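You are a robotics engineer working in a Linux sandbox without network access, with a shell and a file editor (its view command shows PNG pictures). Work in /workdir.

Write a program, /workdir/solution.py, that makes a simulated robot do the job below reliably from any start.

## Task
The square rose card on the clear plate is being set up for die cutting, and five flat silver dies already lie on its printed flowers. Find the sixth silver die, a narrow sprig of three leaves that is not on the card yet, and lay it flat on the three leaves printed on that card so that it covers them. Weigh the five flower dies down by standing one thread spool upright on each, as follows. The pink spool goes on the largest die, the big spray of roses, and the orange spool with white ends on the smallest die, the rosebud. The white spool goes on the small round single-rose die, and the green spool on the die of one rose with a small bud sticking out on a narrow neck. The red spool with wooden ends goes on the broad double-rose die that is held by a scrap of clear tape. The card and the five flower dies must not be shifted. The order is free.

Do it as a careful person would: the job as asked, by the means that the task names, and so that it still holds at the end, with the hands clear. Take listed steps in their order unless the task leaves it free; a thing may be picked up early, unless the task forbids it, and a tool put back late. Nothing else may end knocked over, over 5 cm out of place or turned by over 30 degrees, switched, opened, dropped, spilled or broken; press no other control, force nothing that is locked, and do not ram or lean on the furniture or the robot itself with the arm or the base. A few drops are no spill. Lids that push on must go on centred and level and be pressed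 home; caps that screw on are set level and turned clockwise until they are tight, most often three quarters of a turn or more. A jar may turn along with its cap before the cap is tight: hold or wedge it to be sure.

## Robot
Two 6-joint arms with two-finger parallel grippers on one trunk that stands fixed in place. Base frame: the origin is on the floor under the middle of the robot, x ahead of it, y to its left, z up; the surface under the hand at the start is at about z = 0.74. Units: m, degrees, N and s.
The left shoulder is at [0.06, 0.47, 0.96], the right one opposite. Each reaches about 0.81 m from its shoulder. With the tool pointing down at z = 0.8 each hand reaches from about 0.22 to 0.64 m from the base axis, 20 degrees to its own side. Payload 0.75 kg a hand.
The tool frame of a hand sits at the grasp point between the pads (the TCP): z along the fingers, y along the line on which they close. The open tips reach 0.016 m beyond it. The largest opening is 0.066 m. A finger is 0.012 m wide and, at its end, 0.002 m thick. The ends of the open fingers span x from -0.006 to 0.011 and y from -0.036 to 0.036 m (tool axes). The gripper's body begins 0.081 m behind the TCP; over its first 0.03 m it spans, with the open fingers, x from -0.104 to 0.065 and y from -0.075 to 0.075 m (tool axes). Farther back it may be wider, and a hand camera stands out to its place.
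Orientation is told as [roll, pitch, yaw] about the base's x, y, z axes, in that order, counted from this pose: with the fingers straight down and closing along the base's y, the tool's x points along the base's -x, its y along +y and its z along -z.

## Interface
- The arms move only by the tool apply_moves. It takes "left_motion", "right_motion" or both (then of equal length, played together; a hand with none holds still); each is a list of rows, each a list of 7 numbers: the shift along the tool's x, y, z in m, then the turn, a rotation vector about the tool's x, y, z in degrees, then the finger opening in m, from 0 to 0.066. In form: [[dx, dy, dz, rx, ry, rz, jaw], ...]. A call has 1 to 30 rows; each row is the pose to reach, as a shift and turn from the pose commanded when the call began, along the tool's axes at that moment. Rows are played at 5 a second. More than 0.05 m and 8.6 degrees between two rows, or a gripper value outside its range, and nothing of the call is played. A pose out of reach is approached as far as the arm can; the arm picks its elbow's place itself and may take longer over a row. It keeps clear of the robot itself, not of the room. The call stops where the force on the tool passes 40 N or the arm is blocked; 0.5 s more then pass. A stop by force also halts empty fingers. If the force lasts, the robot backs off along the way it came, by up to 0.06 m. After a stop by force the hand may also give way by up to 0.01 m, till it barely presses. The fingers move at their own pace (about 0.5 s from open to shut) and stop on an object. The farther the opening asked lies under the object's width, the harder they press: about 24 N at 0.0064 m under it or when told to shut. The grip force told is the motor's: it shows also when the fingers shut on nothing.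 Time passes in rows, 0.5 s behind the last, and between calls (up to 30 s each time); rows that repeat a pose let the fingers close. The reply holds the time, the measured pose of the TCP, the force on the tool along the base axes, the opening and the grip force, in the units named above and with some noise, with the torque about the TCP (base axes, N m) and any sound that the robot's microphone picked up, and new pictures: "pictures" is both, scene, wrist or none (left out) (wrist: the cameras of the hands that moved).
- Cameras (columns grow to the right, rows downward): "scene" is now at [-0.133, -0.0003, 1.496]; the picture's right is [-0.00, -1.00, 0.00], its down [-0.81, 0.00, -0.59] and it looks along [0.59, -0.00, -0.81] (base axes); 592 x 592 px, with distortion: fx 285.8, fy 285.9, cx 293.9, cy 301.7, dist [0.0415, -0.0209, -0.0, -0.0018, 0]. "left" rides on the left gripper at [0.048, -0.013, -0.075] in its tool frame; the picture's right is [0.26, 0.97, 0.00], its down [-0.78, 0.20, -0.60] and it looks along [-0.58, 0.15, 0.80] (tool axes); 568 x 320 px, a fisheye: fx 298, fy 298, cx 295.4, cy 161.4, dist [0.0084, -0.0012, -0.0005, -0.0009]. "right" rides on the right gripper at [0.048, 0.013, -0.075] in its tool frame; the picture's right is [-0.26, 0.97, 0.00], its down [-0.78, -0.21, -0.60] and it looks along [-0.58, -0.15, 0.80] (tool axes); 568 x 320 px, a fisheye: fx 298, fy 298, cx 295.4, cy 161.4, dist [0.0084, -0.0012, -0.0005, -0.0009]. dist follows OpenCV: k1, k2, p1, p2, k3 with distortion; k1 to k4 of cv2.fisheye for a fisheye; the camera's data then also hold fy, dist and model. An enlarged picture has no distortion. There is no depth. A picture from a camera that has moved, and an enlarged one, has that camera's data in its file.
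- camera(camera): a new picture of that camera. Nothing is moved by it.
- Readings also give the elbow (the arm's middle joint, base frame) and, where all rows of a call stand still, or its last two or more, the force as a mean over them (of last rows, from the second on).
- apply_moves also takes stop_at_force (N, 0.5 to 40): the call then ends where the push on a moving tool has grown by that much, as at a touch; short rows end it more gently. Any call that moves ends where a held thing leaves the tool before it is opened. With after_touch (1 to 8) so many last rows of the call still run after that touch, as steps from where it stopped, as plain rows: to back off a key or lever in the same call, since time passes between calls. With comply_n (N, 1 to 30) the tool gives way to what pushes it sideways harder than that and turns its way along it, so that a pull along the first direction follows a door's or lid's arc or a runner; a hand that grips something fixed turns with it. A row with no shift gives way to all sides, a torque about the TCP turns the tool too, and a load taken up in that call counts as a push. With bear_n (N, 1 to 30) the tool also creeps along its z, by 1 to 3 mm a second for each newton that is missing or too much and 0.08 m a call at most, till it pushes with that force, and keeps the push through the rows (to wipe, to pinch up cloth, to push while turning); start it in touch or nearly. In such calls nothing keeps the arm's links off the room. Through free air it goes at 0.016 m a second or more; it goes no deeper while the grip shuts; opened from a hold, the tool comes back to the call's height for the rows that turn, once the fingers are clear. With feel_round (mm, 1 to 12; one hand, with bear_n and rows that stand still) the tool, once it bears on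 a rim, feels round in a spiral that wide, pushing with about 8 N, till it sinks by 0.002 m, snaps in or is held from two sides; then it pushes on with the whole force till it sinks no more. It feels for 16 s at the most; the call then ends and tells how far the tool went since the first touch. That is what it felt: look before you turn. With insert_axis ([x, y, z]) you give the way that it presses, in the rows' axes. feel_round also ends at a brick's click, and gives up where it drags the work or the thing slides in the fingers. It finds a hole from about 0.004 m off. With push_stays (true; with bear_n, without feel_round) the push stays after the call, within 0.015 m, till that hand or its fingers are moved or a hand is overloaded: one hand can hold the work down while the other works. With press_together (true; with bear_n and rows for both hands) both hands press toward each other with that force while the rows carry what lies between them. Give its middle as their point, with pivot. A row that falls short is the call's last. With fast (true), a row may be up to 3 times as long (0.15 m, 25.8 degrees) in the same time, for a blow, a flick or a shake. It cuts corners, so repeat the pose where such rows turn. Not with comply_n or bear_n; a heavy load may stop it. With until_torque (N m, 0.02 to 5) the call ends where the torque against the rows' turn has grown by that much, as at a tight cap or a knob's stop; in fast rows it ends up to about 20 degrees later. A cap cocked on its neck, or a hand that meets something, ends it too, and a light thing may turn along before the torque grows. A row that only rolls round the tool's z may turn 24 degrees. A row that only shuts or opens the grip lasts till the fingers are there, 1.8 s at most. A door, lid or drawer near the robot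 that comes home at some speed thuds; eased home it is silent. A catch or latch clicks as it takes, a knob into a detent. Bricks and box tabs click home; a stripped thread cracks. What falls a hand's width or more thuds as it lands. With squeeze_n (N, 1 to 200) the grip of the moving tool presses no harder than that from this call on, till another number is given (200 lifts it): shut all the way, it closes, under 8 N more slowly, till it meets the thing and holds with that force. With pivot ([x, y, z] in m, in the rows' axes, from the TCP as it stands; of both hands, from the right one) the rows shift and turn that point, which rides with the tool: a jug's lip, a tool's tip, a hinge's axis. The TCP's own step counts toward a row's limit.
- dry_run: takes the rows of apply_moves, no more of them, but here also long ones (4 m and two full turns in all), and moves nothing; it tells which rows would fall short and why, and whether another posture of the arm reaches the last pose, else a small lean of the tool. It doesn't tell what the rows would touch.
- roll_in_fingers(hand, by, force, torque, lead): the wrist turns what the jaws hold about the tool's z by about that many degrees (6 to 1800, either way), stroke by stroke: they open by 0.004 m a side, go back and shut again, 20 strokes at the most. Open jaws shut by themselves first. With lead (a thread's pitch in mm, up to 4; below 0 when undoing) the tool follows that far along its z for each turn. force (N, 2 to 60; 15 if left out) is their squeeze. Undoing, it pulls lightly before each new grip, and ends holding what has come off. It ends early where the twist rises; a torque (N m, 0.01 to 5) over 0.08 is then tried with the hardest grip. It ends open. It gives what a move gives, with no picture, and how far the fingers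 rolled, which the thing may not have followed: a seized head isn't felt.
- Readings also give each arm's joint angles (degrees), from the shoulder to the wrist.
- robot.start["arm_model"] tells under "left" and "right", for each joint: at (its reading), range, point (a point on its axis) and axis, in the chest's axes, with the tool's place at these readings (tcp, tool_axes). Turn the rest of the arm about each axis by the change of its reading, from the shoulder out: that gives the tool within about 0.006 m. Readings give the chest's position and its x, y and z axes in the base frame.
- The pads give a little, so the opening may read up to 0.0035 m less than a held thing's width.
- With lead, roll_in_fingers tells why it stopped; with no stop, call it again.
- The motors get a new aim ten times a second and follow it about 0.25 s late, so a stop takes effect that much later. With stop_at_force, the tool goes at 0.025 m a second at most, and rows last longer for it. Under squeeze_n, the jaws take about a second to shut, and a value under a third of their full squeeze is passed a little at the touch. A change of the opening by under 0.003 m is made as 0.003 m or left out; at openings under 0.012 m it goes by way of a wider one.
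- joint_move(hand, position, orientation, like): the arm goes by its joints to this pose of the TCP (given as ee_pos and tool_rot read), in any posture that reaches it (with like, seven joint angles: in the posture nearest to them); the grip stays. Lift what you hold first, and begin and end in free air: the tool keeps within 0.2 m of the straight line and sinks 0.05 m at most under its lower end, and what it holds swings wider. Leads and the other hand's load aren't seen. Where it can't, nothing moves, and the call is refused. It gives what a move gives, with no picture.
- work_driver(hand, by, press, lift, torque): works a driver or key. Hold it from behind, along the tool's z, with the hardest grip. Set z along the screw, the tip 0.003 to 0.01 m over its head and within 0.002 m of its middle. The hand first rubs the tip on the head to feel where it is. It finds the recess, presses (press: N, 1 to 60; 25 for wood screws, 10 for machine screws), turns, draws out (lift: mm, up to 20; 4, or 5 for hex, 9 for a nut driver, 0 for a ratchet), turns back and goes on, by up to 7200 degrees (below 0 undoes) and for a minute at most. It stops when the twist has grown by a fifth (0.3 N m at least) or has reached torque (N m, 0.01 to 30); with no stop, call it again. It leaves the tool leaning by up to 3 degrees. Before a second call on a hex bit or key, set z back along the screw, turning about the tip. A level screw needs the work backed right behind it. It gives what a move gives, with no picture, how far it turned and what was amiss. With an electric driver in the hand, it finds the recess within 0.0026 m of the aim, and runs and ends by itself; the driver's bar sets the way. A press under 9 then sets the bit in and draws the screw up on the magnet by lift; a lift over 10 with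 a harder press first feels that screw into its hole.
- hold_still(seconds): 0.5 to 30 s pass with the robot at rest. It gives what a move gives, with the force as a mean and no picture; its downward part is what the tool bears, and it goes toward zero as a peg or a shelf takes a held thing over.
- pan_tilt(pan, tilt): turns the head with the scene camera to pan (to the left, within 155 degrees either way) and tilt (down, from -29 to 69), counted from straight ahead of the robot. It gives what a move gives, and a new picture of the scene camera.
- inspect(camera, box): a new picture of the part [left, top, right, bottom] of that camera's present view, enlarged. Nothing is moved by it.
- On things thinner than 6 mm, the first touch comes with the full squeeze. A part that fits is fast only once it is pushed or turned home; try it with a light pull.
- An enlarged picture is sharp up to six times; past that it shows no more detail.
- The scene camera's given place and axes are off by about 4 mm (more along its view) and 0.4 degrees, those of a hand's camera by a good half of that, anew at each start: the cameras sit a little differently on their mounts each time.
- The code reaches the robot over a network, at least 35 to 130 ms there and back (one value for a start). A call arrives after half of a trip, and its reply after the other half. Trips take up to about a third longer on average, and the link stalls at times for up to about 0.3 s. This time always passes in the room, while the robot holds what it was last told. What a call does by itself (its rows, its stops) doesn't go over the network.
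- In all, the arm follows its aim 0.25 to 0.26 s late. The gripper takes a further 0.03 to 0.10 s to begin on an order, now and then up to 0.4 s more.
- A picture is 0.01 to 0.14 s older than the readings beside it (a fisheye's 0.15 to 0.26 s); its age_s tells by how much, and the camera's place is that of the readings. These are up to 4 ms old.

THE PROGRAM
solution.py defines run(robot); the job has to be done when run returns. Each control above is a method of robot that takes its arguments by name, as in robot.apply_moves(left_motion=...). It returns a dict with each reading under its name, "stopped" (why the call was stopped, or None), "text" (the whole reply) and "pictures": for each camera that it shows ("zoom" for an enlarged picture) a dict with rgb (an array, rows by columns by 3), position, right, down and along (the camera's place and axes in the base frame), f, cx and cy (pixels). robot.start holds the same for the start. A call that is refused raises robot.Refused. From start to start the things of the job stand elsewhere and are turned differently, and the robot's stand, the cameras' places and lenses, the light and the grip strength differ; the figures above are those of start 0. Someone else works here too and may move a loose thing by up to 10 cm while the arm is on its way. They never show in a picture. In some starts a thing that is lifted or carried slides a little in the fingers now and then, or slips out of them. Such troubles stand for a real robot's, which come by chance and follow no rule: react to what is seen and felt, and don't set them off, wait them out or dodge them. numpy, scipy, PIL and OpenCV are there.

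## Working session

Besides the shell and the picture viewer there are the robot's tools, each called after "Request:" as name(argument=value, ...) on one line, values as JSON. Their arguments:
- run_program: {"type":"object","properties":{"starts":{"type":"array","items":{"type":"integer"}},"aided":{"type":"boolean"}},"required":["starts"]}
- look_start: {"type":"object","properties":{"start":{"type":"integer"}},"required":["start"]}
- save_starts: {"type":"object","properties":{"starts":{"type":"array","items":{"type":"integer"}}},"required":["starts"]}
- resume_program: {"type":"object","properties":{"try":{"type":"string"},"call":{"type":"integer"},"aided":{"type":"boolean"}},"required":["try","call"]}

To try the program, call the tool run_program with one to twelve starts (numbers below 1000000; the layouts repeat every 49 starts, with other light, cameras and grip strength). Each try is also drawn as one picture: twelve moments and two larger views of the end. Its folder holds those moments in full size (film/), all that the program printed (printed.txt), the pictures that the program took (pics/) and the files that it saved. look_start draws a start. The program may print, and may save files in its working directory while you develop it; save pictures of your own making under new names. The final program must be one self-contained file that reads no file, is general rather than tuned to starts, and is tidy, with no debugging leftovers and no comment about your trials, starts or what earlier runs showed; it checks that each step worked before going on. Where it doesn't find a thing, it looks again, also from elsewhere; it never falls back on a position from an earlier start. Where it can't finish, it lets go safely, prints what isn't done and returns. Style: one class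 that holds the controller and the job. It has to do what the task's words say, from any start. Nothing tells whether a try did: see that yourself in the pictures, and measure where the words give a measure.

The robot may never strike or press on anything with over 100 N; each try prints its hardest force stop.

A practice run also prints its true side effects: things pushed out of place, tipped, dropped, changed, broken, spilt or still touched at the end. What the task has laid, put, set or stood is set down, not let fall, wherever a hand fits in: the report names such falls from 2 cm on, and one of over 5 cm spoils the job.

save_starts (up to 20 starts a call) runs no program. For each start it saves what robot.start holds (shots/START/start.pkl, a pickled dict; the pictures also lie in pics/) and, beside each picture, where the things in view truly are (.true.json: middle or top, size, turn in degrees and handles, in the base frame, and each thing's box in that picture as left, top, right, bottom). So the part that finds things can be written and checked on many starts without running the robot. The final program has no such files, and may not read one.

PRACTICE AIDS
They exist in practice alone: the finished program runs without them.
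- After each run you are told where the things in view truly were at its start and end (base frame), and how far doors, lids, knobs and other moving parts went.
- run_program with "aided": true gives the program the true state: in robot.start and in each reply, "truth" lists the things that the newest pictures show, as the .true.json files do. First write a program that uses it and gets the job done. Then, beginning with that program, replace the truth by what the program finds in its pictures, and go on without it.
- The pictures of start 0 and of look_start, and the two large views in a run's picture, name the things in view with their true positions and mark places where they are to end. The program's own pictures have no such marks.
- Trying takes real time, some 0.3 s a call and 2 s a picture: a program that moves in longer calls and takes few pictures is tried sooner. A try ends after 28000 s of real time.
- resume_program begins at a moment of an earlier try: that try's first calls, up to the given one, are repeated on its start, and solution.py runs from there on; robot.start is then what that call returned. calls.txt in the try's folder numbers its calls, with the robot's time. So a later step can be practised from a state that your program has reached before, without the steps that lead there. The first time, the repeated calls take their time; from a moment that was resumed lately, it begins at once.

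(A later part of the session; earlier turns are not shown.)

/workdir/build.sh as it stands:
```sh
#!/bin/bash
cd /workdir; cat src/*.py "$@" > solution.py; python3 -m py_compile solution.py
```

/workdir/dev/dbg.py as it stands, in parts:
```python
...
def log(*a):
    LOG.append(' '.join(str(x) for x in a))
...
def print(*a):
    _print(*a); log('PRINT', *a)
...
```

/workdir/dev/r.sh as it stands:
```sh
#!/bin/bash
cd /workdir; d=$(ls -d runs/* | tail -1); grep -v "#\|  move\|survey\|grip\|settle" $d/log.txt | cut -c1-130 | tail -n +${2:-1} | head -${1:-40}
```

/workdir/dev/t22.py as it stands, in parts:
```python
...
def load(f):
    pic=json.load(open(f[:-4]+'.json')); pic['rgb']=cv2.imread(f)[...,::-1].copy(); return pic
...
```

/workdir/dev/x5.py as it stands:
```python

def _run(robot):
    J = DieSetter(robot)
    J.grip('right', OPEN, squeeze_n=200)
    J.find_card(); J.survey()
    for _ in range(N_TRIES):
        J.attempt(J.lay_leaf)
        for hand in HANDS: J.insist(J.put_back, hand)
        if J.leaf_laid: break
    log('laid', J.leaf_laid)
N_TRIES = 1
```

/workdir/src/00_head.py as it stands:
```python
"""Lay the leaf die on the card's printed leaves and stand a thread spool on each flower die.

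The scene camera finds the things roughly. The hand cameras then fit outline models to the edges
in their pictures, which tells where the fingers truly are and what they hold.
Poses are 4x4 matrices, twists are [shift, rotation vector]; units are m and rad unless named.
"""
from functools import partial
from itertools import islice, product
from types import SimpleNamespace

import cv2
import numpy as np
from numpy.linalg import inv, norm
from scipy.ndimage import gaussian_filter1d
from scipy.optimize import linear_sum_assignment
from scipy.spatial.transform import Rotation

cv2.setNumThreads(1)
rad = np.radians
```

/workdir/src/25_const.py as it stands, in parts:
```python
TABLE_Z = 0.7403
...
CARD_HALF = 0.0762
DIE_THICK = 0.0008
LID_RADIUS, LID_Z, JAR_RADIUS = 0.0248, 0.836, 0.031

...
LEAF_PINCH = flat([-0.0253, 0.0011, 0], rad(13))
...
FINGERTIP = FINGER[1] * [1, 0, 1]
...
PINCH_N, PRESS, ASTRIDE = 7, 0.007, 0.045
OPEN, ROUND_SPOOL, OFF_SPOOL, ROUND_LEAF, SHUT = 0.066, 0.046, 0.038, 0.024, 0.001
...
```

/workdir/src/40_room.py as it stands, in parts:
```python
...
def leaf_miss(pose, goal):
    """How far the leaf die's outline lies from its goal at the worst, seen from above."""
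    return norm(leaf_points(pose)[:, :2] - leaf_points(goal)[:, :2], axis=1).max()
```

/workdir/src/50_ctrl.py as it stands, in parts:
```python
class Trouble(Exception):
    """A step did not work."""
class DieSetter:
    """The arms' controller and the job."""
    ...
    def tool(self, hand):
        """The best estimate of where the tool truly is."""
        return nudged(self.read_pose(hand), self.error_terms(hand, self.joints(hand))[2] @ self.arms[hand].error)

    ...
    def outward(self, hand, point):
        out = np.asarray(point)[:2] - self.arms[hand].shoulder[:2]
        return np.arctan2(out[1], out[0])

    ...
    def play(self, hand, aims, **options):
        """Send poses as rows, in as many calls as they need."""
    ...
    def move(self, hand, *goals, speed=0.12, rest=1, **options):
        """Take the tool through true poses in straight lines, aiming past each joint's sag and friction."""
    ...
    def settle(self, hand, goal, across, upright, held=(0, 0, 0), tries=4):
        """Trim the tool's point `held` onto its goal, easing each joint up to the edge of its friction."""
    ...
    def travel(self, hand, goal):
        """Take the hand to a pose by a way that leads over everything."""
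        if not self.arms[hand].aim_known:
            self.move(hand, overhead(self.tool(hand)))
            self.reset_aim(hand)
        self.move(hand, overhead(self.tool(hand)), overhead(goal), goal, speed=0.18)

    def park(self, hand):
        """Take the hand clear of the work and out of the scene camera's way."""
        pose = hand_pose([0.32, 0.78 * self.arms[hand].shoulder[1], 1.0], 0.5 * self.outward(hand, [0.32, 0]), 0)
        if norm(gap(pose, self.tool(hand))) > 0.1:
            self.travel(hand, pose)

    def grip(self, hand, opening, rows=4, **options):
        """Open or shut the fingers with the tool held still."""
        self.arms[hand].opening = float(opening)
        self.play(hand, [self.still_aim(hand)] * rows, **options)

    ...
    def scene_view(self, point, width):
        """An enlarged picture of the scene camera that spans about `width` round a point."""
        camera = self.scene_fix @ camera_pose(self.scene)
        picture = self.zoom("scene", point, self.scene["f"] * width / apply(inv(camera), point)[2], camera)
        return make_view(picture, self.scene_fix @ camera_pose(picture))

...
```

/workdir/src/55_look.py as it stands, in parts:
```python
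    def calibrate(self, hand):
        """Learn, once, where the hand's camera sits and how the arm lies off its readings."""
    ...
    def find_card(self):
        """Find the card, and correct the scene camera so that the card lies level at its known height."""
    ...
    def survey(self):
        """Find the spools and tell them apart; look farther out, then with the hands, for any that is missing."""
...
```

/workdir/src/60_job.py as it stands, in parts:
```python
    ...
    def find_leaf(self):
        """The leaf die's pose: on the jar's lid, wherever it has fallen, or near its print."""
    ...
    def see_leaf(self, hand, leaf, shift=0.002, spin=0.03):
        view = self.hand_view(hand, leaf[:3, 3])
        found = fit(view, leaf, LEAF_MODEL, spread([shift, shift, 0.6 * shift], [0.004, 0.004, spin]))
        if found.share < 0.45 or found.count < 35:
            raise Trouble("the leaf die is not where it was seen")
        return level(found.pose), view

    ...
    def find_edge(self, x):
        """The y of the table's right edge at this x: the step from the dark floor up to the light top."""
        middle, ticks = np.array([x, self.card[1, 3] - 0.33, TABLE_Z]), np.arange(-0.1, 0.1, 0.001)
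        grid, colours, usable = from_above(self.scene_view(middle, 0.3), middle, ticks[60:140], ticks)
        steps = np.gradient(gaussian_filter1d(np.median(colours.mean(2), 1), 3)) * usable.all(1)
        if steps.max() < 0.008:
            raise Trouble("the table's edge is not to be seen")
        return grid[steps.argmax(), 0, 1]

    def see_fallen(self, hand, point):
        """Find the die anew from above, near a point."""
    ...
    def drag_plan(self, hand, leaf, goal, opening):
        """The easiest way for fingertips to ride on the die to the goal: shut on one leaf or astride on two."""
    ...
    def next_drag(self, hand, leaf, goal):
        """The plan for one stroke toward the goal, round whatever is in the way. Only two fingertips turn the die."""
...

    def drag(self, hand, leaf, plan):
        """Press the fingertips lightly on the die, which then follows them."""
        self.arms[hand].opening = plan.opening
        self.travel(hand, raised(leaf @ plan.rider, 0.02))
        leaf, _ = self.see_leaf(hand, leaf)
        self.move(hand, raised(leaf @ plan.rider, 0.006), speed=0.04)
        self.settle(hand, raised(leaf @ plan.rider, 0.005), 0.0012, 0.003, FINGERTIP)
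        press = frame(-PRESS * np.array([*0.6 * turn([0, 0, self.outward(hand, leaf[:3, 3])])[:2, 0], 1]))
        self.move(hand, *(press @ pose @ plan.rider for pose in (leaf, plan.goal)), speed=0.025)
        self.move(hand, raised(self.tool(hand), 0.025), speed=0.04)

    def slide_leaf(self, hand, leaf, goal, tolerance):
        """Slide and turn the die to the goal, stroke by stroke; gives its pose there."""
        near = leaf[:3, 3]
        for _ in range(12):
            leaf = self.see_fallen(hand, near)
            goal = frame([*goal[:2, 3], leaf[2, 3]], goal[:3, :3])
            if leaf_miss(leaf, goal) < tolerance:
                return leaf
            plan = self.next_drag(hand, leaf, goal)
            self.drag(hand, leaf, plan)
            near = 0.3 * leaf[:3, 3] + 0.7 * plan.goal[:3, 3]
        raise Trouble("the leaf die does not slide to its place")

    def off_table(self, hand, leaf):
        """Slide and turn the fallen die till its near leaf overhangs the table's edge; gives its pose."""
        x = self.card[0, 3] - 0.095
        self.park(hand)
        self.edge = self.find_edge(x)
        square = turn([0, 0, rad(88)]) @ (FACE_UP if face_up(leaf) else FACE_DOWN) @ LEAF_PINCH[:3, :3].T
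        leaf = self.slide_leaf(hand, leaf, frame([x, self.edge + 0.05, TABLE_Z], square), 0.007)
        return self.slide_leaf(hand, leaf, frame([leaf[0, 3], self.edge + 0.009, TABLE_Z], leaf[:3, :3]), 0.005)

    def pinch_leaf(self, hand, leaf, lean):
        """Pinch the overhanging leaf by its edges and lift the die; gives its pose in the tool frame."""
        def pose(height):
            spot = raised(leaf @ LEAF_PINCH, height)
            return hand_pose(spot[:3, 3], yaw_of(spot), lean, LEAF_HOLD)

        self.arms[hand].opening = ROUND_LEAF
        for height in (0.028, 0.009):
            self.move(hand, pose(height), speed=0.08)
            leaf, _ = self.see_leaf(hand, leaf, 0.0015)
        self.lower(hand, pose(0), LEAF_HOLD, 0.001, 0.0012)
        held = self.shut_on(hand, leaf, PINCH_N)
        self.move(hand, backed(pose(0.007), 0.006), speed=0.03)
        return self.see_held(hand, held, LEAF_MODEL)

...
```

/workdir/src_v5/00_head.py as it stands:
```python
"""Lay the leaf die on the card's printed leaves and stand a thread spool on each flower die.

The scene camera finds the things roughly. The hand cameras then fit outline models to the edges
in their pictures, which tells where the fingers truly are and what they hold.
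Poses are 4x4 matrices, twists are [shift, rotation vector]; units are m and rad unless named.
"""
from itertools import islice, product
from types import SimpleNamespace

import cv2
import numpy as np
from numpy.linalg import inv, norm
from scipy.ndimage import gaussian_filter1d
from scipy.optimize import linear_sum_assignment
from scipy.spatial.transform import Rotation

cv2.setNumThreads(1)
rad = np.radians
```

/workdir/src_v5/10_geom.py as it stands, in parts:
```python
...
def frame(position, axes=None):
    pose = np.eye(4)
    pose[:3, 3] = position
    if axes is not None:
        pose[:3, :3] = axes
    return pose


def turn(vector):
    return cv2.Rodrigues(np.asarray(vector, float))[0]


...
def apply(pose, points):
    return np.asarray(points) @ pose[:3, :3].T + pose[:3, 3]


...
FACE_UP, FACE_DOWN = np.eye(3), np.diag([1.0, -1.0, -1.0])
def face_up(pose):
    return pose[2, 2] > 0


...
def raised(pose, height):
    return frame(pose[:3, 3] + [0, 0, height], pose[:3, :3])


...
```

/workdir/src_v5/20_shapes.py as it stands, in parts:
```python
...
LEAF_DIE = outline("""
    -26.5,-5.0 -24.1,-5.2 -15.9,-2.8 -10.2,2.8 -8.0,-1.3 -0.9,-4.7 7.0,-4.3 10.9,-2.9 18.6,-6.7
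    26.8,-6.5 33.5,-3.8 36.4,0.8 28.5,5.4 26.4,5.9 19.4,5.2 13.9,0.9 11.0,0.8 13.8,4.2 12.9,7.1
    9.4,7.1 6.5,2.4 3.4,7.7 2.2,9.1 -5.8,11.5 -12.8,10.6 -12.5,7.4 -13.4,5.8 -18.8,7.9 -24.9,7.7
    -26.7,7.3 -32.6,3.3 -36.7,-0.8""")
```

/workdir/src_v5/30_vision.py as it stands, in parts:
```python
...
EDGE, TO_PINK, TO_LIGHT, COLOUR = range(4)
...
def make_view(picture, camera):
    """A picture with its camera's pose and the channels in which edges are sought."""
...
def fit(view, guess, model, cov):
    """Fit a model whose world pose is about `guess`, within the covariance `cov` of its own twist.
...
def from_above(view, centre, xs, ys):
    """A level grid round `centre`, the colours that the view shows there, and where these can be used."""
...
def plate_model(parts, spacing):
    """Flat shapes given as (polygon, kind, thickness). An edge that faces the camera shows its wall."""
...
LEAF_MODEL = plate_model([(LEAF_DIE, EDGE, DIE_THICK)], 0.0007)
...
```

View /workdir/m.png

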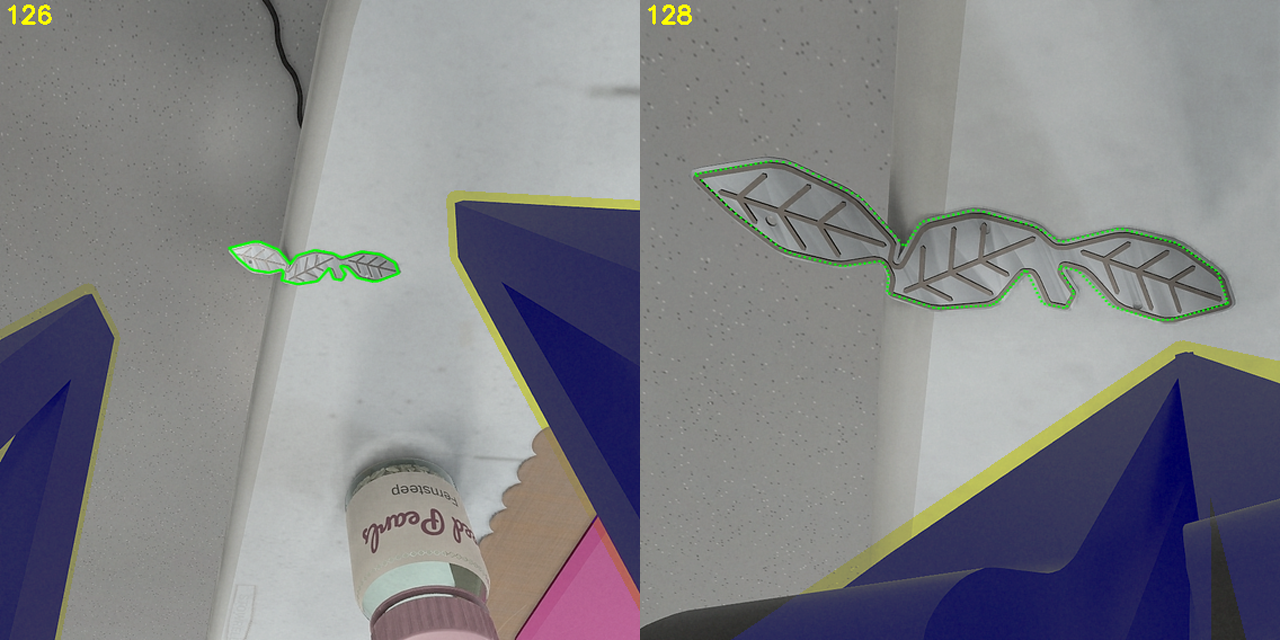

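```bash
cd /workdir; cat > dev/ridge.py <<'E'
import sys,pickle
exec(''.join(open('/workdir/src/'+f).read() for f in ('00_head.py','10_geom.py','20_shapes.py','25_const.py','30_vision.py')))
S=pickle.load(open('/workdir/runs/050_start9/shots.pkl','rb'))
idx=[i for i,s in enumerate(S) if s['name']=='leaf' and s['pose'][2,2]<0 and s['share']>0.42]
idx=idx[:8]+idx[-4:]
print(idx,[S[i]['scene'] for i in idx])
for inset in (0,0.0003,0.0005,0.0007,0.0009,0.0011):
    def model(pose):
        p,t,k=LEAF_MODEL(pose)
        return p*[1,1,0]+inset*np.cross(t,[0,0,1]),t,k
    out=[]
    for i in idx:
        s=S[i]; v=make_view(s['pic'],s['camera']); v.free=s['free']
        r=fit(v,s['guess'],model,s['cov']); out.append('%.2f/%.0f'%(r.share,r.pose[2,3]*1000-700))
    print(inset,' '.join(out))
E
python3 dev/ridge.py
```

```text
[16, 25, 27, 31, 33, 37, 39, 43, 120, 122, 126, 128] [np.True_, np.False_, np.False_, np.False_, np.False_, np.False_, np.False_, np.False_, np.False_, np.False_, np.False_, np.False_]
0 0.66/40 0.57/38 0.62/36 0.52/38 0.63/40 0.52/39 0.41/38 0.50/39 0.51/40 0.51/40 0.54/40 0.52/40
0.0003 0.89/40 0.75/37 0.73/39 0.92/38 0.83/42 0.94/39 0.74/42 0.92/40 0.72/40 0.68/42 0.71/40 0.65/42
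0.0005 0.92/40 0.97/38 0.74/39 0.99/41 0.68/40 1.00/41 0.68/41 0.99/42 0.68/41 0.67/42 0.67/41 0.71/42
0.0007 0.92/40 0.98/41 0.78/40 0.99/43 0.78/42 0.99/43 0.74/42 0.99/44 0.66/44 0.78/44 0.65/43 0.78/44
0.0009 0.92/40 0.98/43 0.65/42 0.87/44 0.66/42 0.86/45 0.65/43 0.87/45 0.63/45 0.76/44 0.63/45 0.74/44
0.0011 0.90/41 0.78/43 0.70/42 0.56/42 0.80/42 0.52/44 0.74/43 0.51/44 0.50/43 0.72/44 0.51/43 0.74/45
```

```bash
cd /workdir; sed -i 's/LEAF_MODEL/leaf_model/g' src/*.py dev/dbg.py dev/x*.py; python3 - <<'E'
def rep(a,b,cnt=1):
    global s
    assert s.count(a)>=1,a
    s=s.replace(a,b)
s=open('src/30_vision.py').read()
rep("leaf_model = plate_model([(LEAF_DIE, EDGE, DIE_THICK)], 0.0007)\n","LEAF_BACK_MODEL = plate_model([(LEAF_DIE, EDGE, DIE_THICK)], 0.0007)\n")
s=s.rstrip('\n')+'''


def leaf_model(pose):
    """The leaf die's outline or, on its underside, the cutting ridge that runs just inside it."""
    points, tangents, kinds = LEAF_BACK_MODEL(pose)
    if inv(pose)[2, 3] < 0:
        points = points * [1, 1, 0] + RIDGE_INSET * np.cross(tangents, [0, 0, 1])
    return points, tangents, kinds
'''
open('src/30_vision.py','w').write(s)
s=open('src/25_const.py').read()
rep("DIE_THICK = 0.0008\n","DIE_THICK, RIDGE_INSET = 0.0008, 0.0005\n")
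open('src/25_const.py','w').write(s)
s=open('src/60_job.py').read()
a=s.index("    def drag(self"); b=s.index("    def pinch_leaf(")
s=s[:a]+'''    def drag(self, hand, leaf, plan):
        """Press the fingertips lightly on the die, which then follows them."""
        stroke = inv(leaf) @ plan.goal
        self.arms[hand].opening = plan.opening
        self.travel(hand, raised(leaf @ plan.rider, 0.02))
        leaf, _ = self.see_leaf(hand, leaf)
        start, end = leaf @ plan.rider, leaf @ stroke @ plan.rider
        self.move(hand, raised(start, 0.006), speed=0.04)
        self.settle(hand, raised(start, 0.005), 0.0012, 0.003, FINGERTIP)
        press = frame(-PRESS * np.array([*0.6 * turn([0, 0, self.outward(hand, leaf[:3, 3])])[:2, 0], 1]))
        self.move(hand, press @ start, press @ end, speed=0.025)
        for _ in range(3):
            miss = (apply(end, FINGERTIP) - apply(self.tool(hand), FINGERTIP)) * [1, 1, 0]
            if norm(miss) > 0.0015:
                self.play(hand, [frame(share * miss) @ self.arms[hand].command for share in (0.5, 1, 1)])
        self.move(hand, raised(self.tool(hand), 0.025), speed=0.04)

    def slide_leaf(self, hand, leaf, goal, tolerance):
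        """Slide and turn the die to the goal, stroke by stroke; gives its pose there."""
        near = leaf[:3, 3]
        for _ in range(10):
            leaf = self.see_fallen(hand, near)
            goal = frame([*goal[:2, 3], leaf[2, 3]], goal[:3, :3])
            if leaf_miss(leaf, goal) < tolerance:
                return leaf
            plan = self.next_drag(hand, leaf, goal)
            self.drag(hand, leaf, plan)
            near = 0.3 * leaf[:3, 3] + 0.7 * plan.goal[:3, 3]
        raise Trouble("the leaf die does not slide to its place")

    def off_table(self, hand, leaf):
        """Slide and turn the fallen die till its near leaf overhangs the table's edge; gives its pose."""
        x = self.card[0, 3] - 0.095
        self.park(hand)
        self.edge = self.find_edge(x)
        square = turn([0, 0, rad(88)]) @ (FACE_UP if face_up(leaf) else FACE_DOWN) @ LEAF_PINCH[:3, :3].T
        leaf = self.slide_leaf(hand, leaf, frame([x, self.edge + 0.05, TABLE_Z], square), 0.013)
        edge_for_hand = self.edge + leaf[1, 3] - self.find_leaf()[1, 3]
        return self.slide_leaf(hand, leaf, frame([leaf[0, 3], edge_for_hand + 0.011, TABLE_Z], leaf[:3, :3]), 0.006)

'''+s[b:]
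open('src/60_job.py','w').write(s)
E
./build.sh dev/dbg.py dev/x5.py
```

```text
(no output)
```

Request:
resume_program(try="020_start9", call=47, aided=true)

```text
start 9: the program ran to its end; ended at 261 s after 91 calls; force stops 0; side effects: none; picture: runs/051_start9/film.png
truly, at the start (base frame, m): leaf trio die middle [0.521, -0.251, 0.837], turned -90.0 degrees; leaves printed on the pink topper top [0.525, -0.056, 0.746], turned -92.0 degrees; thread spool middle [0.309, 0.158, 0.762], turned -41.0 degrees; rose spray die middle [0.47, 0.021, 0.746], turned -92.0 degrees; thread spool middle [0.311, -0.162, 0.762], turned 131.0 degrees; rose and bud die middle [0.444, -0.038, 0.746], turned -92.0 degrees; thread spool middle [0.331, 0.089, 0.762], turned 56.0 degrees; double rose die middle [0.528, 0.043, 0.746], turned -92.0 degrees; thread spool middle [0.369, 0.201, 0.762], turned -88.0 degrees; single rose die middle [0.54, -0.014, 0.746], turned -92.0 degrees; thread spool middle [0.304, -0.014, 0.762], turned 78.0 degrees; rosebud die middle [0.492, -0.048, 0.746], turned -92.0 degrees; lamp head middle [0.627, 0.163, 1.196], turned to -0.0 degrees (shut 0.0, open 60.0); brown non-stick liner middle [0.474, 0.034, 0.74], turned -90.0 degrees; scored cutting plate middle [0.468, 0.001, 0.744], turned -91.0 degrees; pink rose topper card middle [0.489, 0.001, 0.746], turned -92.0 degrees
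truly, at the end (base frame, m): leaf trio die middle [0.396, -0.3, 0.74], turned -54.0 degrees; leaves printed on the pink topper top [0.525, -0.056, 0.746], turned -92.0 degrees; thread spool middle [0.309, 0.158, 0.762], turned -41.0 degrees; rose spray die middle [0.47, 0.021, 0.746], turned -92.0 degrees; thread spool middle [0.311, -0.162, 0.762], turned 130.0 degrees; rose and bud die middle [0.444, -0.038, 0.746], turned -92.0 degrees; thread spool middle [0.331, 0.089, 0.762], turned 56.0 degrees; double rose die middle [0.528, 0.043, 0.746], turned -92.0 degrees; thread spool middle [0.369, 0.201, 0.762], turned -88.0 degrees; single rose die middle [0.54, -0.014, 0.746], turned -92.0 degrees; thread spool middle [0.304, -0.014, 0.762], turned 78.0 degrees; rosebud die middle [0.492, -0.048, 0.746], turned -92.0 degrees; bead jar lid middle [0.52, -0.25, 0.829], turned -90.0 degrees; bead jar middle [0.52, -0.25, 0.786], turned -90.0 degrees; frosted plastic shim middle [0.34, 0.424, 0.74], turned -52.0 degrees; scored cutting plate middle [0.468, 0.001, 0.744], turned -91.0 degrees
truly, parts that move: lamp head turns from 0 (shut) to 60 (open) degrees: -0 at the start, -0 to -0 on the way, -0 at the end
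```

```bash
cd /workdir; dev/r.sh 70; tail -12 $(ls -d runs/* | tail -1)/log.txt | cut -c1-150
```

```text
find_edge c19 t98 (np.float64(0.3832371876576721),) -0.3262944409933669
see_fallen c22 t101 [ 503.1 -150.3  738.4] yaw -5 False
      TRUE leaf trio die (0.468, -0.203, 0.74, 117.0, 180)
      TRUE thread spool (0.311, -0.162, 0.762, 130.0, 0)
      TRUE leaf trio die (0.467, -0.205, 0.74, 117.0, 180)
      TRUE leaf trio die (0.466, -0.206, 0.74, 117.0, 180)
see_fallen c31 t122 [ 456.9 -195.2  740.5] yaw -2 False
      TRUE leaf trio die (0.437, -0.239, 0.74, 158.0, 180)
      TRUE leaf trio die (0.425, -0.254, 0.74, 175.0, 180)
      TRUE leaf trio die (0.424, -0.258, 0.74, 175.0, 180)
see_fallen c43 t156 [ 414.9 -247.5  740.1] yaw 57 False
      TRUE leaf trio die (0.401, -0.281, 0.74, -152.0, 180)
      TRUE leaf trio die (0.4, -0.282, 0.74, -150.0, 180)
      TRUE leaf trio die (0.396, -0.286, 0.74, -150.0, 180)
      TRUE leaf trio die (0.394, -0.287, 0.74, -150.0, 180)
see_fallen c53 t180 [ 384.9 -276.5  740.8] yaw 91 False
see_fallen c58 t192 [ 385.1 -276.8  741.1] yaw 92 False
      TRUE leaf trio die (0.397, -0.317, 0.74, -150.0, 180)
      TRUE leaf trio die (0.396, -0.319, 0.74, -150.0, 180)
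      TRUE leaf trio die (0.395, -0.321, 0.74, -150.0, 180)
      TRUE leaf trio die (0.394, -0.321, 0.74, -150.0, 180)
see_fallen c69 t210 [ 384.6 -310.9  741.1] yaw 91 False
      TRUE leaf trio die (0.394, -0.321, 0.741, -152.0, 180)
      TRUE leaf trio die (0.395, -0.326, 0.75, -151.0, 179)
  see_held c82 t230 [-15.4   6.2  29.5] [31.8 -1.  47.7] 0.0121
      TRUE leaf trio die (0.408, -0.286, 0.823, -158.0, 93)
      TRUE leaf trio die (0.4, -0.285, 0.806, -36.0, 55)
      TRUE leaf trio die (0.397, -0.298, 0.756, -48.0, 26)
      TRUE leaf trio die (0.396, -0.3, 0.74, -54.0, 0)
  release c86 t248 ('right', 0.024) 0.0242
laid False
   #66 leaf 0.80 n81 d [1.6 0.9 0.3] [-0.9  1.4  1.1] at [ 386.1 -316.8  750.4] yaw 91.3 tilt 178.4
   #67 leaf 0.82 n84 d [2.6 1.3 0.8] [-1.6  1.6  1. ] at [ 386.4 -315.8  749.9] yaw 91.4 tilt 177.8
  see_held c82 t230 [-15.4   6.2  29.5] [31.8 -1.  47.7] 0.0121
      TRUE leaf trio die (0.408, -0.286, 0.823, -158.0, 93)
      TRUE leaf trio die (0.4, -0.285, 0.806, -36.0, 55)
  move c84 t242 r to [ 383.7 -306.5  820.5] miss [-0.2 -0.9 -0.2] h-101 l90
      TRUE leaf trio die (0.397, -0.298, 0.756, -48.0, 26)
  move c85 t246 r to [ 379.7 -327.1  764.3] miss [0.3 0.  2.2] h-101 l90
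      TRUE leaf trio die (0.396, -0.3, 0.74, -54.0, 0)
  release c86 t248 ('right', 0.024) 0.0242
  move c88 t261 r to [ 386.5 -346.9  815.9] miss [-1.9  0.  -0.4] h79 l35
laid False
```

```bash
cd /workdir; sed -i 's/^N_TRIES = 1/N_TRIES = 3/' dev/x5.py; ./build.sh dev/dbg.py dev/x5.py; sed -n 78,84p runs/036_start9/calls.txt | cut -c1-100; grep -n "TRUE leaf\|STOPPED\|PRINT\|release" runs/036_start9/log.txt | sed -n 1,40p | cut -c1-110 | tail -16
```

```text
78 127.0 s apply_moves
79 128.8 s apply_moves
80 130.9 s apply_moves
81 132.3 s apply_moves
82 135.0 s apply_moves
83 135.1 s inspect
84 135.7 s inspect
46:PRINT the right hand does not hold its load
64:      TRUE leaf trio die (0.499, -0.253, 0.837, -74.0, 8)
66:      TRUE leaf trio die (0.499, -0.253, 0.837, -73.0, 0)
68:PRINT the right hand does not hold its load
86:      TRUE leaf trio die (0.463, -0.183, 0.741, -76.0, 180)
90:PRINT the right hand does not hold its load
100:PRINT the fallen leaf die is not where it was seen
109:PRINT the fallen leaf die is not where it was seen
117:PRINT the fallen leaf die is not where it was seen
134:PRINT the white spool is not where it was seen
171:  release c142 t238 ('left', 0.038) 0.0384
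209:  release c168 t275 ('left', 0.038) 0.0375
247:  release c193 t310 ('right', 0.038) 0.0378
285:  release c220 t348 ('left', 0.038) 0.0378
322:  release c243 t380 ('right', 0.038) 0.0378
327:PRINT Not done: the leaf die is not on its print
```

Request:
resume_program(try="025_start7", call=47, aided=true)

```text
start 7: the program ran to its end; ended at 336 s after 150 calls; force stops 3, the hardest at 51 N; side effects: none; picture: runs/052_start7/film.png
truly, at the start (base frame, m): leaf trio die middle [0.471, -0.251, 0.837], turned -90.0 degrees; leaves printed on the pink topper top [0.475, -0.056, 0.746], turned -92.0 degrees; thread spool middle [0.283, 0.24, 0.762], turned 115.0 degrees; rose spray die middle [0.42, 0.021, 0.746], turned -92.0 degrees; thread spool middle [0.277, -0.088, 0.762], turned 132.0 degrees; rose and bud die middle [0.394, -0.038, 0.746], turned -92.0 degrees; thread spool middle [0.283, 0.156, 0.762], turned -16.0 degrees; double rose die middle [0.478, 0.043, 0.746], turned -92.0 degrees; thread spool middle [0.344, 0.209, 0.762], turned -29.0 degrees; single rose die middle [0.49, -0.014, 0.746], turned -92.0 degrees; thread spool middle [0.275, -0.02, 0.762], turned -174.0 degrees; rosebud die middle [0.442, -0.048, 0.746], turned -92.0 degrees; bead jar lid middle [0.47, -0.25, 0.829], turned -90.0 degrees; lamp head middle [0.577, 0.163, 1.196], turned to -0.0 degrees (shut 0.0, open 60.0); bead jar middle [0.47, -0.25, 0.786], turned -90.0 degrees; brown non-stick liner middle [0.424, 0.034, 0.74], turned -90.0 degrees
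truly, at the end (base frame, m): leaf trio die middle [0.34, -0.322, 0.74], turned -43.0 degrees; leaves printed on the pink topper top [0.475, -0.056, 0.746], turned -92.0 degrees; thread spool middle [0.283, 0.24, 0.762], turned 115.0 degrees; rose spray die middle [0.42, 0.021, 0.746], turned -92.0 degrees; thread spool middle [0.277, -0.088, 0.762], turned 132.0 degrees; rose and bud die middle [0.394, -0.038, 0.746], turned -92.0 degrees; thread spool middle [0.283, 0.156, 0.762], turned -16.0 degrees; double rose die middle [0.478, 0.043, 0.746], turned -92.0 degrees; thread spool middle [0.344, 0.209, 0.762], turned -29.0 degrees; single rose die middle [0.49, -0.014, 0.746], turned -92.0 degrees; thread spool middle [0.275, -0.02, 0.762], turned -174.0 degrees; rosebud die middle [0.442, -0.048, 0.746], turned -92.0 degrees; bead jar middle [0.47, -0.25, 0.786], turned -90.0 degrees; bead jar lid middle [0.47, -0.25, 0.829], turned -90.0 degrees; frosted plastic shim middle [0.291, 0.424, 0.74], turned -52.0 degrees; clear grid ruler middle [0.535, 0.374, 0.741], turned 23.0 degrees
truly, parts that move: lamp head turns from 0 (shut) to 60 (open) degrees: -0 at the start, -0 to -0 on the way, -0 at the end
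the right arm was stopped: stopped in row 3 (right hand): the force on the tool passed its limit at 40 N (the readings are from after the stop); the commanded pose is now the measured one
the right arm was stopped: stopped in row 3 (right hand): the force on the tool passed its limit at 51 N (the readings are from after the stop); the commanded pose is now the measured one
the right arm was stopped: stopped in row 3 (right hand): the force on the tool passed its limit at 40 N (the readings are from after the stop); the commanded pose is now the measured one
```

```bash
cd /workdir; dev/r.sh 70 | grep -v "TRUE leaf"; grep "TRUE leaf" $(ls -d runs/* | tail -1)/log.txt | tail -1
```

```text
find_edge c18 t90 (np.float64(0.34520495082995506),) -0.3256509185130304
see_fallen c21 t92 [ 332.5 -257.8  741.7] yaw 10 True
see_fallen c33 t124 [ 348.7 -280.   741.9] yaw 59 True
see_fallen c41 t142 [ 348.3 -276.5  741.8] yaw 67 True
see_fallen c46 t154 [ 348.5 -276.2  742. ] yaw 67 True
see_fallen c57 t171 [ 348.3 -308.6  743.1] yaw 66 True
   STOPPED 63 stopped in row 3 (right hand): the force on the tool passed its limit at 40 N (the readings are from after the stop)
PRINT the right arm was stopped: stopped in row 3 (right hand): the force on the tool passed its limit at 40 N (the readings are f
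find_edge c68 t188 (np.float64(0.34520495082995506),) -0.3256509185130304
see_fallen c71 t197 [ 348.4 -308.6  742.7] yaw 66 True
see_fallen c82 t218 [ 344.5 -274.1  741.9] yaw 75 True
see_fallen c87 t229 [ 344.6 -274.   742.1] yaw 75 True
see_fallen c98 t247 [ 342.5 -309.5  743.2] yaw 75 True
   STOPPED 107 stopped in row 3 (right hand): the force on the tool passed its limit at 51 N (the readings are from after the stop
PRINT the right arm was stopped: stopped in row 3 (right hand): the force on the tool passed its limit at 51 N (the readings are f
find_edge c112 t268 (np.float64(0.34520495082995506),) -0.3256509185130304
see_fallen c115 t276 [ 343.1 -309.3  742.5] yaw 75 True
see_fallen c124 t294 [ 345.7 -272.3  742.1] yaw 75 True
see_fallen c129 t306 [ 345.8 -272.1  742.1] yaw 75 True
see_fallen c139 t322 [ 343.8 -308.8  743.1] yaw 76 True
   STOPPED 147 stopped in row 3 (right hand): the force on the tool passed its limit at 40 N (the readings are from after the stop
PRINT the right arm was stopped: stopped in row 3 (right hand): the force on the tool passed its limit at 40 N (the readings are f
laid False
      TRUE leaf trio die (0.34, -0.322, 0.74, -43.0, 0)
```

```bash
cd /workdir; grep -B14 "STOPPED 63" runs/052_start7/log.txt | cut -c1-150;  grep -B8 "STOPPED 107" runs/052_start7/log.txt | cut -c1-150; ls runs/052_start7/film; grep -n "#.* leaf" runs/052_start7/log.txt | awk '{print $2}' | tr '\n' ' ' | cut -c1-300
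```

```text
  move c54 t168 r to [ 350.  -311.1  786.1] miss [-0.6 -0.   0.3] h37 l8
  move c55 t171 r to [ 315.7 -317.9  890. ] miss [-0.5 -0.   0.7] h31 l5
   #53 card 0.93 n38 d [ 0.5 -0.3  0.1] [-0.   0.  -0.1] at [440.7   6.  745.8] yaw -1.9 tilt 0.0
   #54 leaf 0.94 n245 d [-1.1  0.9  1.8] [-0.1  0.4  0.8] at [ 348.3 -308.6  743.1] yaw 65.8 tilt 0.4
   #55 leaf 0.23 n54 d [ 0.7 -0.6  0.8] [0.  0.1 4.4] at [ 298.4 -324.3  742.1] yaw -170.6 tilt 0.1
   #56 leaf 0.26 n67 d [ 1.   0.  -0.3] [ 0.1  0.1 -1. ] at [ 343.3 -307.8  741.6] yaw -104.0 tilt 179.8
   #57 leaf 0.29 n74 d [-2.  -3.3 -0.1] [ 0.  -0.1 -3.6] at [ 300.5 -320.6  741.4] yaw 8.6 tilt 179.9
see_fallen c57 t171 [ 348.3 -308.6  743.1] yaw 66 True
  move c58 t176 r to [ 336.7 -332.6  784. ] miss [0.7 1.1 2. ] h79 l22
   #58 leaf 0.69 n181 d [-3.5 -0.6 -1.6] [-0.1  0.2  0.1] at [ 347.4 -312.   741.5] yaw 65.9 tilt 0.2
  move c60 t178 r to [ 335.8 -336.1  763.4] miss [-0.4  0.8  1.4] h79 l22
   #59 leaf 0.65 n169 d [-1.4 -0.6  1.5] [ 0.1  0.4 -0.2] at [ 347.4 -313.6  743. ] yaw 65.7 tilt 0.4
  settle c61 t178 r to [ 335.7 -337.6  759.9] miss [-0.5 -0.7 -2.1] h79 l22
  move c62 t180 r to [ 335.7 -337.6  755.9] miss [-0.5  0.3 -2.7] h79 l22
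   STOPPED 63 stopped in row 3 (right hand): the force on the tool passed its limit at 40 N (the readings are from after the stop); the commanded pose
   #97 leaf 0.25 n64 d [0.2 0.3 0. ] [-0.  0. -2.] at [ 299.1 -322.9  741.3] yaw 2.0 tilt 180.0
see_fallen c98 t247 [ 342.5 -309.5  743.2] yaw 75 True
  move c99 t252 r to [ 334.7 -335.   784.1] miss [-1.2  0.1  1.2] h88 l22
   #98 leaf 0.82 n215 d [-3.9 -0.8 -0.9] [ 0.   0.2 -0.1] at [ 342.3 -313.4  742.2] yaw 74.6 tilt 0.2
  move c101 t254 r to [ 334.4 -338.9  764.1] miss [-0.8  0.5  0.8] h88 l22
   #99 leaf 0.67 n176 d [ 1.3 -0.4 -0.4] [-0.1  0.1 -0. ] at [ 342.9 -312.3  741.9] yaw 74.6 tilt 0.2
  settle c104 t257 r to [ 335.1 -337.8  758.8] miss [-0.7  0.3  0.2] h88 l22
  move c105 t258 r to [ 335.1 -337.8  754.8] miss [-1.2 -0.4 -3.5] h88 l22
   STOPPED 107 stopped in row 3 (right hand): the force on the tool passed its limit at 51 N (the readings are from after the stop); the commanded pos
00_63s.png
01_75s.png
02_92s.png
03_110s.png
04_124s.png
05_142s.png
06_176s.png
07_203s.png
08_229s.png
09_255s.png
10_306s.png
11_336s.png
#14 #17 #23 #24 #25 #26 #27 #29 #30 #31 #32 #33 #35 #36 #37 #38 #39 #43 #48 #49 #50 #51 #52 #54 #55 #56 #57 #58 #59 #61 #64 #69 #70 #71 #72 #73 #75 #76 #77 #78 #83 #88 #89 #90 #91 #92 #94 #95 #96 #97 #98 #99 #104 #109 #110 #111 #112 #113 #115 #116 #117 #118 #123 #128 #129 #130 #131 #132 #134 #135 #1
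```

View /workdir/runs/052_start7/film.png

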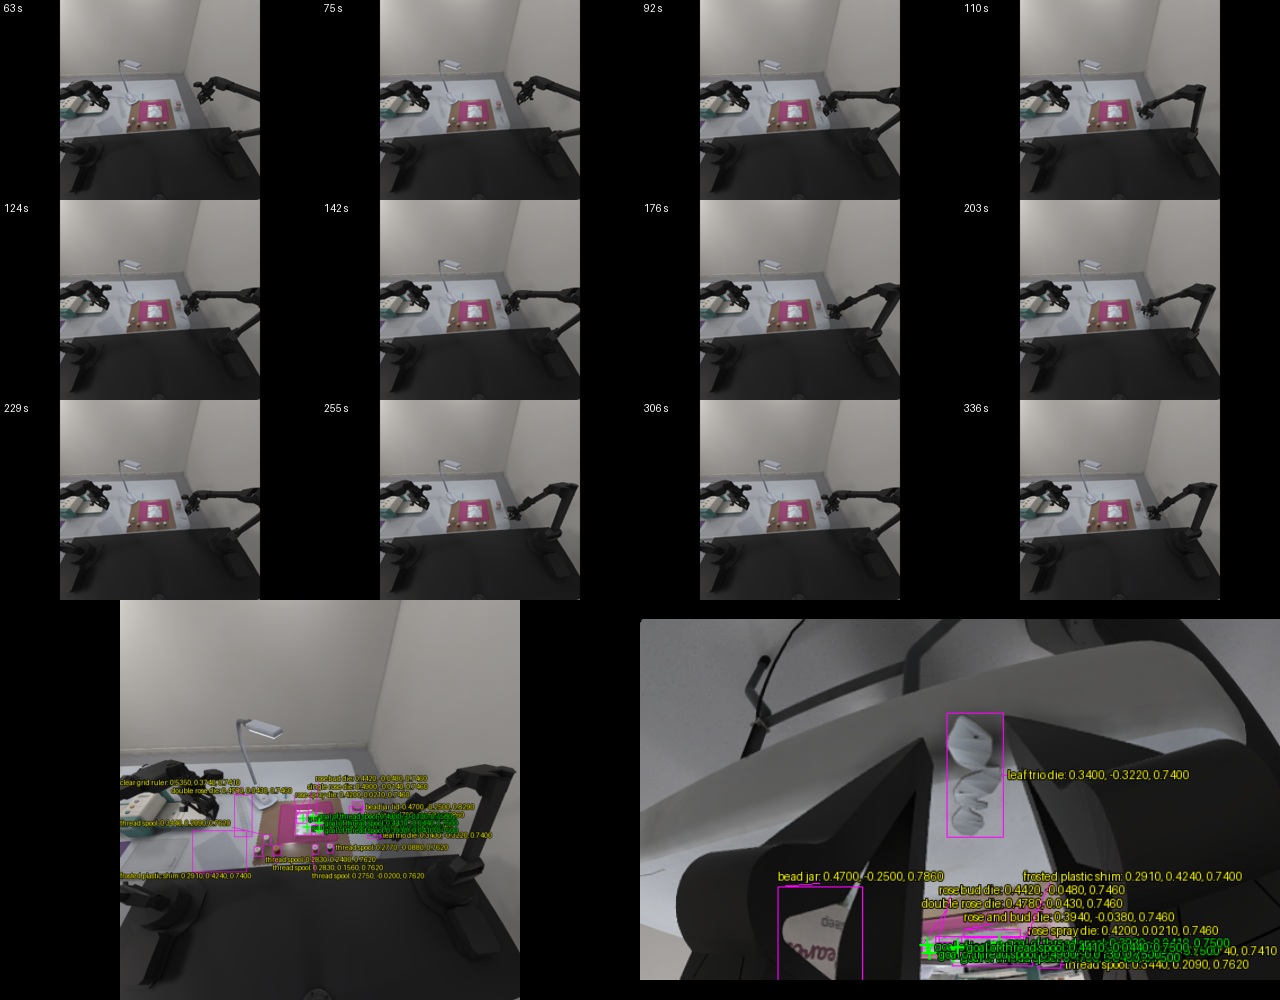

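```bash
cd /workdir; grep "TRUE leaf" runs/048_start6/log.txt | tail -16 | head -8; cat > dev/x10.py <<'E'

def _run(robot):
    J = DieSetter(robot); hand = 'right'
    J.grip(hand, OPEN, squeeze_n=200)
    J.find_card(); J.survey(); J.calibrate(hand)
    leaf = J.find_leaf(); log('scene', leaf[:3, 3] * 1000, J.find_edge(leaf[0, 3]))
    for k in range(7):
        leaf = J.see_fallen(hand, leaf[:3, 3])
        goal = frame([0, -0.004, 0]) @ leaf
        J.drag(hand, leaf, J.drag_plan(hand, leaf, goal, SHUT))
E
./build.sh dev/dbg.py dev/x10.py
```

```text
      TRUE leaf trio die (0.397, -0.281, 0.74, -40.0, 0)
      TRUE leaf trio die (0.395, -0.282, 0.74, -40.0, 0)
      TRUE leaf trio die (0.396, -0.321, 0.74, -40.0, 0)
      TRUE leaf trio die (0.396, -0.322, 0.74, -40.0, 0)
      TRUE leaf trio die (0.397, -0.32, 0.741, -38.0, 0)
      TRUE leaf trio die (0.395, -0.323, 0.754, -38.0, 0)
      TRUE leaf trio die (0.525, -0.057, 0.78, -93.0, 1)
      TRUE leaf trio die (0.527, -0.053, 0.763, -92.0, 1)
```

Request:
resume_program(try="052_start7", call=145, aided=true)

```text
start 7: the program crashed; ended at 332 s after 58 calls; force stops 1, the hardest at 40 N; side effects: die leaves on the floor; die leaves was dropped, not set down; picture: runs/053_start7/film.png
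truly, at the start (base frame, m): leaf trio die middle [0.471, -0.251, 0.837], turned -90.0 degrees; leaves printed on the pink topper top [0.475, -0.056, 0.746], turned -92.0 degrees; thread spool middle [0.283, 0.24, 0.762], turned 115.0 degrees; rose spray die middle [0.42, 0.021, 0.746], turned -92.0 degrees; thread spool middle [0.277, -0.088, 0.762], turned 132.0 degrees; rose and bud die middle [0.394, -0.038, 0.746], turned -92.0 degrees; thread spool middle [0.283, 0.156, 0.762], turned -16.0 degrees; double rose die middle [0.478, 0.043, 0.746], turned -92.0 degrees; thread spool middle [0.344, 0.209, 0.762], turned -29.0 degrees; single rose die middle [0.49, -0.014, 0.746], turned -92.0 degrees; thread spool middle [0.275, -0.02, 0.762], turned -174.0 degrees; rosebud die middle [0.442, -0.048, 0.746], turned -92.0 degrees; bead jar lid middle [0.47, -0.25, 0.829], turned -90.0 degrees; lamp head middle [0.577, 0.163, 1.196], turned to -0.0 degrees (shut 0.0, open 60.0); bead jar middle [0.47, -0.25, 0.786], turned -90.0 degrees; brown non-stick liner middle [0.424, 0.034, 0.74], turned -90.0 degrees
truly, at the end (base frame, m): leaf trio die middle [0.341, -0.341, 0.005], turned 72.0 degrees; leaves printed on the pink topper top [0.475, -0.056, 0.746], turned -92.0 degrees; thread spool middle [0.283, 0.24, 0.762], turned 115.0 degrees; rose spray die middle [0.42, 0.021, 0.746], turned -92.0 degrees; thread spool middle [0.277, -0.088, 0.762], turned 132.0 degrees; rose and bud die middle [0.394, -0.038, 0.746], turned -92.0 degrees; thread spool middle [0.283, 0.156, 0.762], turned -16.0 degrees; double rose die middle [0.478, 0.043, 0.746], turned -92.0 degrees; thread spool middle [0.344, 0.209, 0.762], turned -29.0 degrees; single rose die middle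 [0.49, -0.014, 0.746], turned -92.0 degrees; thread spool middle [0.275, -0.02, 0.762], turned -174.0 degrees; rosebud die middle [0.442, -0.048, 0.746], turned -92.0 degrees; bead jar lid middle [0.47, -0.25, 0.829], turned -90.0 degrees; bead jar middle [0.47, -0.25, 0.786], turned -90.0 degrees; frosted plastic shim middle [0.291, 0.424, 0.74], turned -52.0 degrees; clear grid ruler middle [0.535, 0.374, 0.741], turned 23.0 degrees
truly, parts that move: lamp head turns from 0 (shut) to 60 (open) degrees: -0 at the start, -0 to -0 on the way, -0 at the end
Traceback (most recent call last):
  File "solution.py", line 1498, in run
    try: _run(Spy(robot))
         ~~~~^^^^^^^^^^^^
  File "solution.py", line 1507, in _run
    leaf = J.see_fallen(hand, leaf[:3, 3])
  File "solution.py", line 1477, in g
    r = f(self, *a, **k); tag = '%s c%d t%.0f' % (name, self.robot.n, self.readings['t'])
  File "solution.py", line 1166, in see_fallen
    raise Trouble("the leaf die is not to be seen")
<run_path>.Trouble: the leaf die is not to be seen
```

```bash
cd /workdir; dev/r.sh 70 
```

```text
find_edge c19 t267 (np.float64(0.3425135000706236),) -0.32565055610533444
scene [ 342.5 -316.5  740.1] -0.32565055610533444
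see_fallen c22 t276 [ 343.  -319.6  741.4] yaw 75 True
      TRUE leaf trio die (0.34, -0.323, 0.74, -44.0, 0)
      TRUE leaf trio die (0.341, -0.325, 0.74, -44.0, 0)
      TRUE leaf trio die (0.34, -0.327, 0.74, -44.0, 0)
      TRUE leaf trio die (0.339, -0.328, 0.74, -44.0, 0)
      TRUE leaf trio die (0.337, -0.329, 0.74, -44.0, 0)
see_fallen c34 t295 [ 340.8 -326.6  741.4] yaw 75 True
      TRUE leaf trio die (0.339, -0.33, 0.74, -43.0, 1)
      TRUE leaf trio die (0.339, -0.332, 0.74, -44.0, 1)
      TRUE leaf trio die (0.337, -0.334, 0.74, -44.0, 1)
      TRUE leaf trio die (0.336, -0.336, 0.74, -43.0, 0)
see_fallen c44 t313 [ 339.8 -333.   741.8] yaw 76 True
      TRUE leaf trio die (0.336, -0.336, 0.74, -44.0, 1)
      TRUE leaf trio die (0.339, -0.342, 0.74, -43.0, 7)
      TRUE leaf trio die (0.338, -0.342, 0.74, -44.0, 7)
      TRUE leaf trio die (0.341, -0.341, 0.005, 72.0, 13)
   SOUND 52 heard: thud, thud
```

```bash
cd /workdir; cat > dev/edge.py <<'E'
import sys,pickle,glob
exec(''.join(open('/workdir/src/'+f).read() for f in ('00_head.py','10_geom.py','20_shapes.py','25_const.py','30_vision.py')))
out=[];ims=[]
for d in sorted(glob.glob('/workdir/runs/039*')+glob.glob('/workdir/runs/04[09]*')):
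    S=pickle.load(open(d+'/shots.pkl','rb'))
    card=max((s for s in S[:4]),key=lambda s:s['share'])['pose']
    s=next(s for s in S if s['name']=='spool' and s['scene'])
    v=make_view(s['pic'],s['camera'])
    middle,ticks=np.array([card[0,3]-0.095,card[1,3]-0.33,TABLE_Z]),np.arange(-0.1,0.1,0.001)
    grid,colours,usable=from_above(v,middle,ticks[60:140],ticks)
    prof=np.median(colours.mean(2),1)
    steps=np.gradient(gaussian_filter1d(prof,3))*usable.all(1)
    out.append('%.0f/%.3f'%((grid[steps.argmax(),0,1]-card[1,3])*1000,steps.max()))
    ims.append(np.clip(np.exp(colours[60:140,:30])-15,0,255))
print(' '.join(out))
cv2.imwrite('/workdir/m.png',cv2.resize(np.uint8(np.hstack(ims))[...,::-1],None,fx=1.4,fy=3))
E
python3 dev/edge.py
```

```text
-333/0.055 -332/0.046 -334/0.049 -332/0.039 -334/0.061 -333/0.042 -333/0.043 -332/0.040 -331/0.037 -333/0.046 -333/0.037 -331/0.038 -334/0.053 -333/0.043 -334/0.048 -332/0.038 -331/0.037 -330/0.036 -333/0.041 -334/0.041 -334/0.046 -334/0.048 -333/0.048 -333/0.044 -405/0.053 -331/0.033 -331/0.042 -331/0.033 -332/0.044 -332/0.039 -332/0.038 -332/0.041 -333/0.048 -332/0.041
```

View /workdir/m.png

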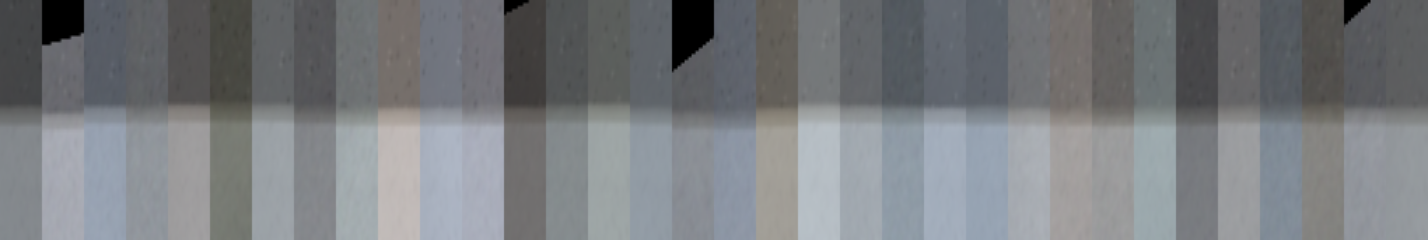

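```bash
cd /workdir; python3 - <<'E'
def rep(a,b,cnt=1):
    global s
    assert s.count(a)>=1,a
    s=s.replace(a,b)
s=open('src/60_job.py').read()
rep('''        """The y of the table's right edge at this x: the step from the dark floor up to the light top."""
        middle, ticks = np.array([x, self.card[1, 3] - 0.33, TABLE_Z]), np.arange(-0.1, 0.1, 0.001)
        grid, colours, usable = from_above(self.scene_view(middle, 0.3), middle, ticks[60:140], ticks)
''','''        """The y at which the table's light top begins on the right. Its rounded rim bears 8 mm farther out."""
        middle, ticks = np.array([x, self.card[1, 3] - 0.33, TABLE_Z]), np.arange(-0.06, 0.06, 0.001)
        grid, colours, usable = from_above(self.scene_view(middle, 0.3), middle, ticks[20:-20], ticks)
''')
rep("edge_for_hand + 0.011, TABLE_Z], leaf[:3, :3]), 0.006)","edge_for_hand + 0.003, TABLE_Z], leaf[:3, :3]), 0.004)")
open('src/60_job.py','w').write(s)
E
./build.sh dev/dbg.py dev/x5.py
```

```text
(no output)
```

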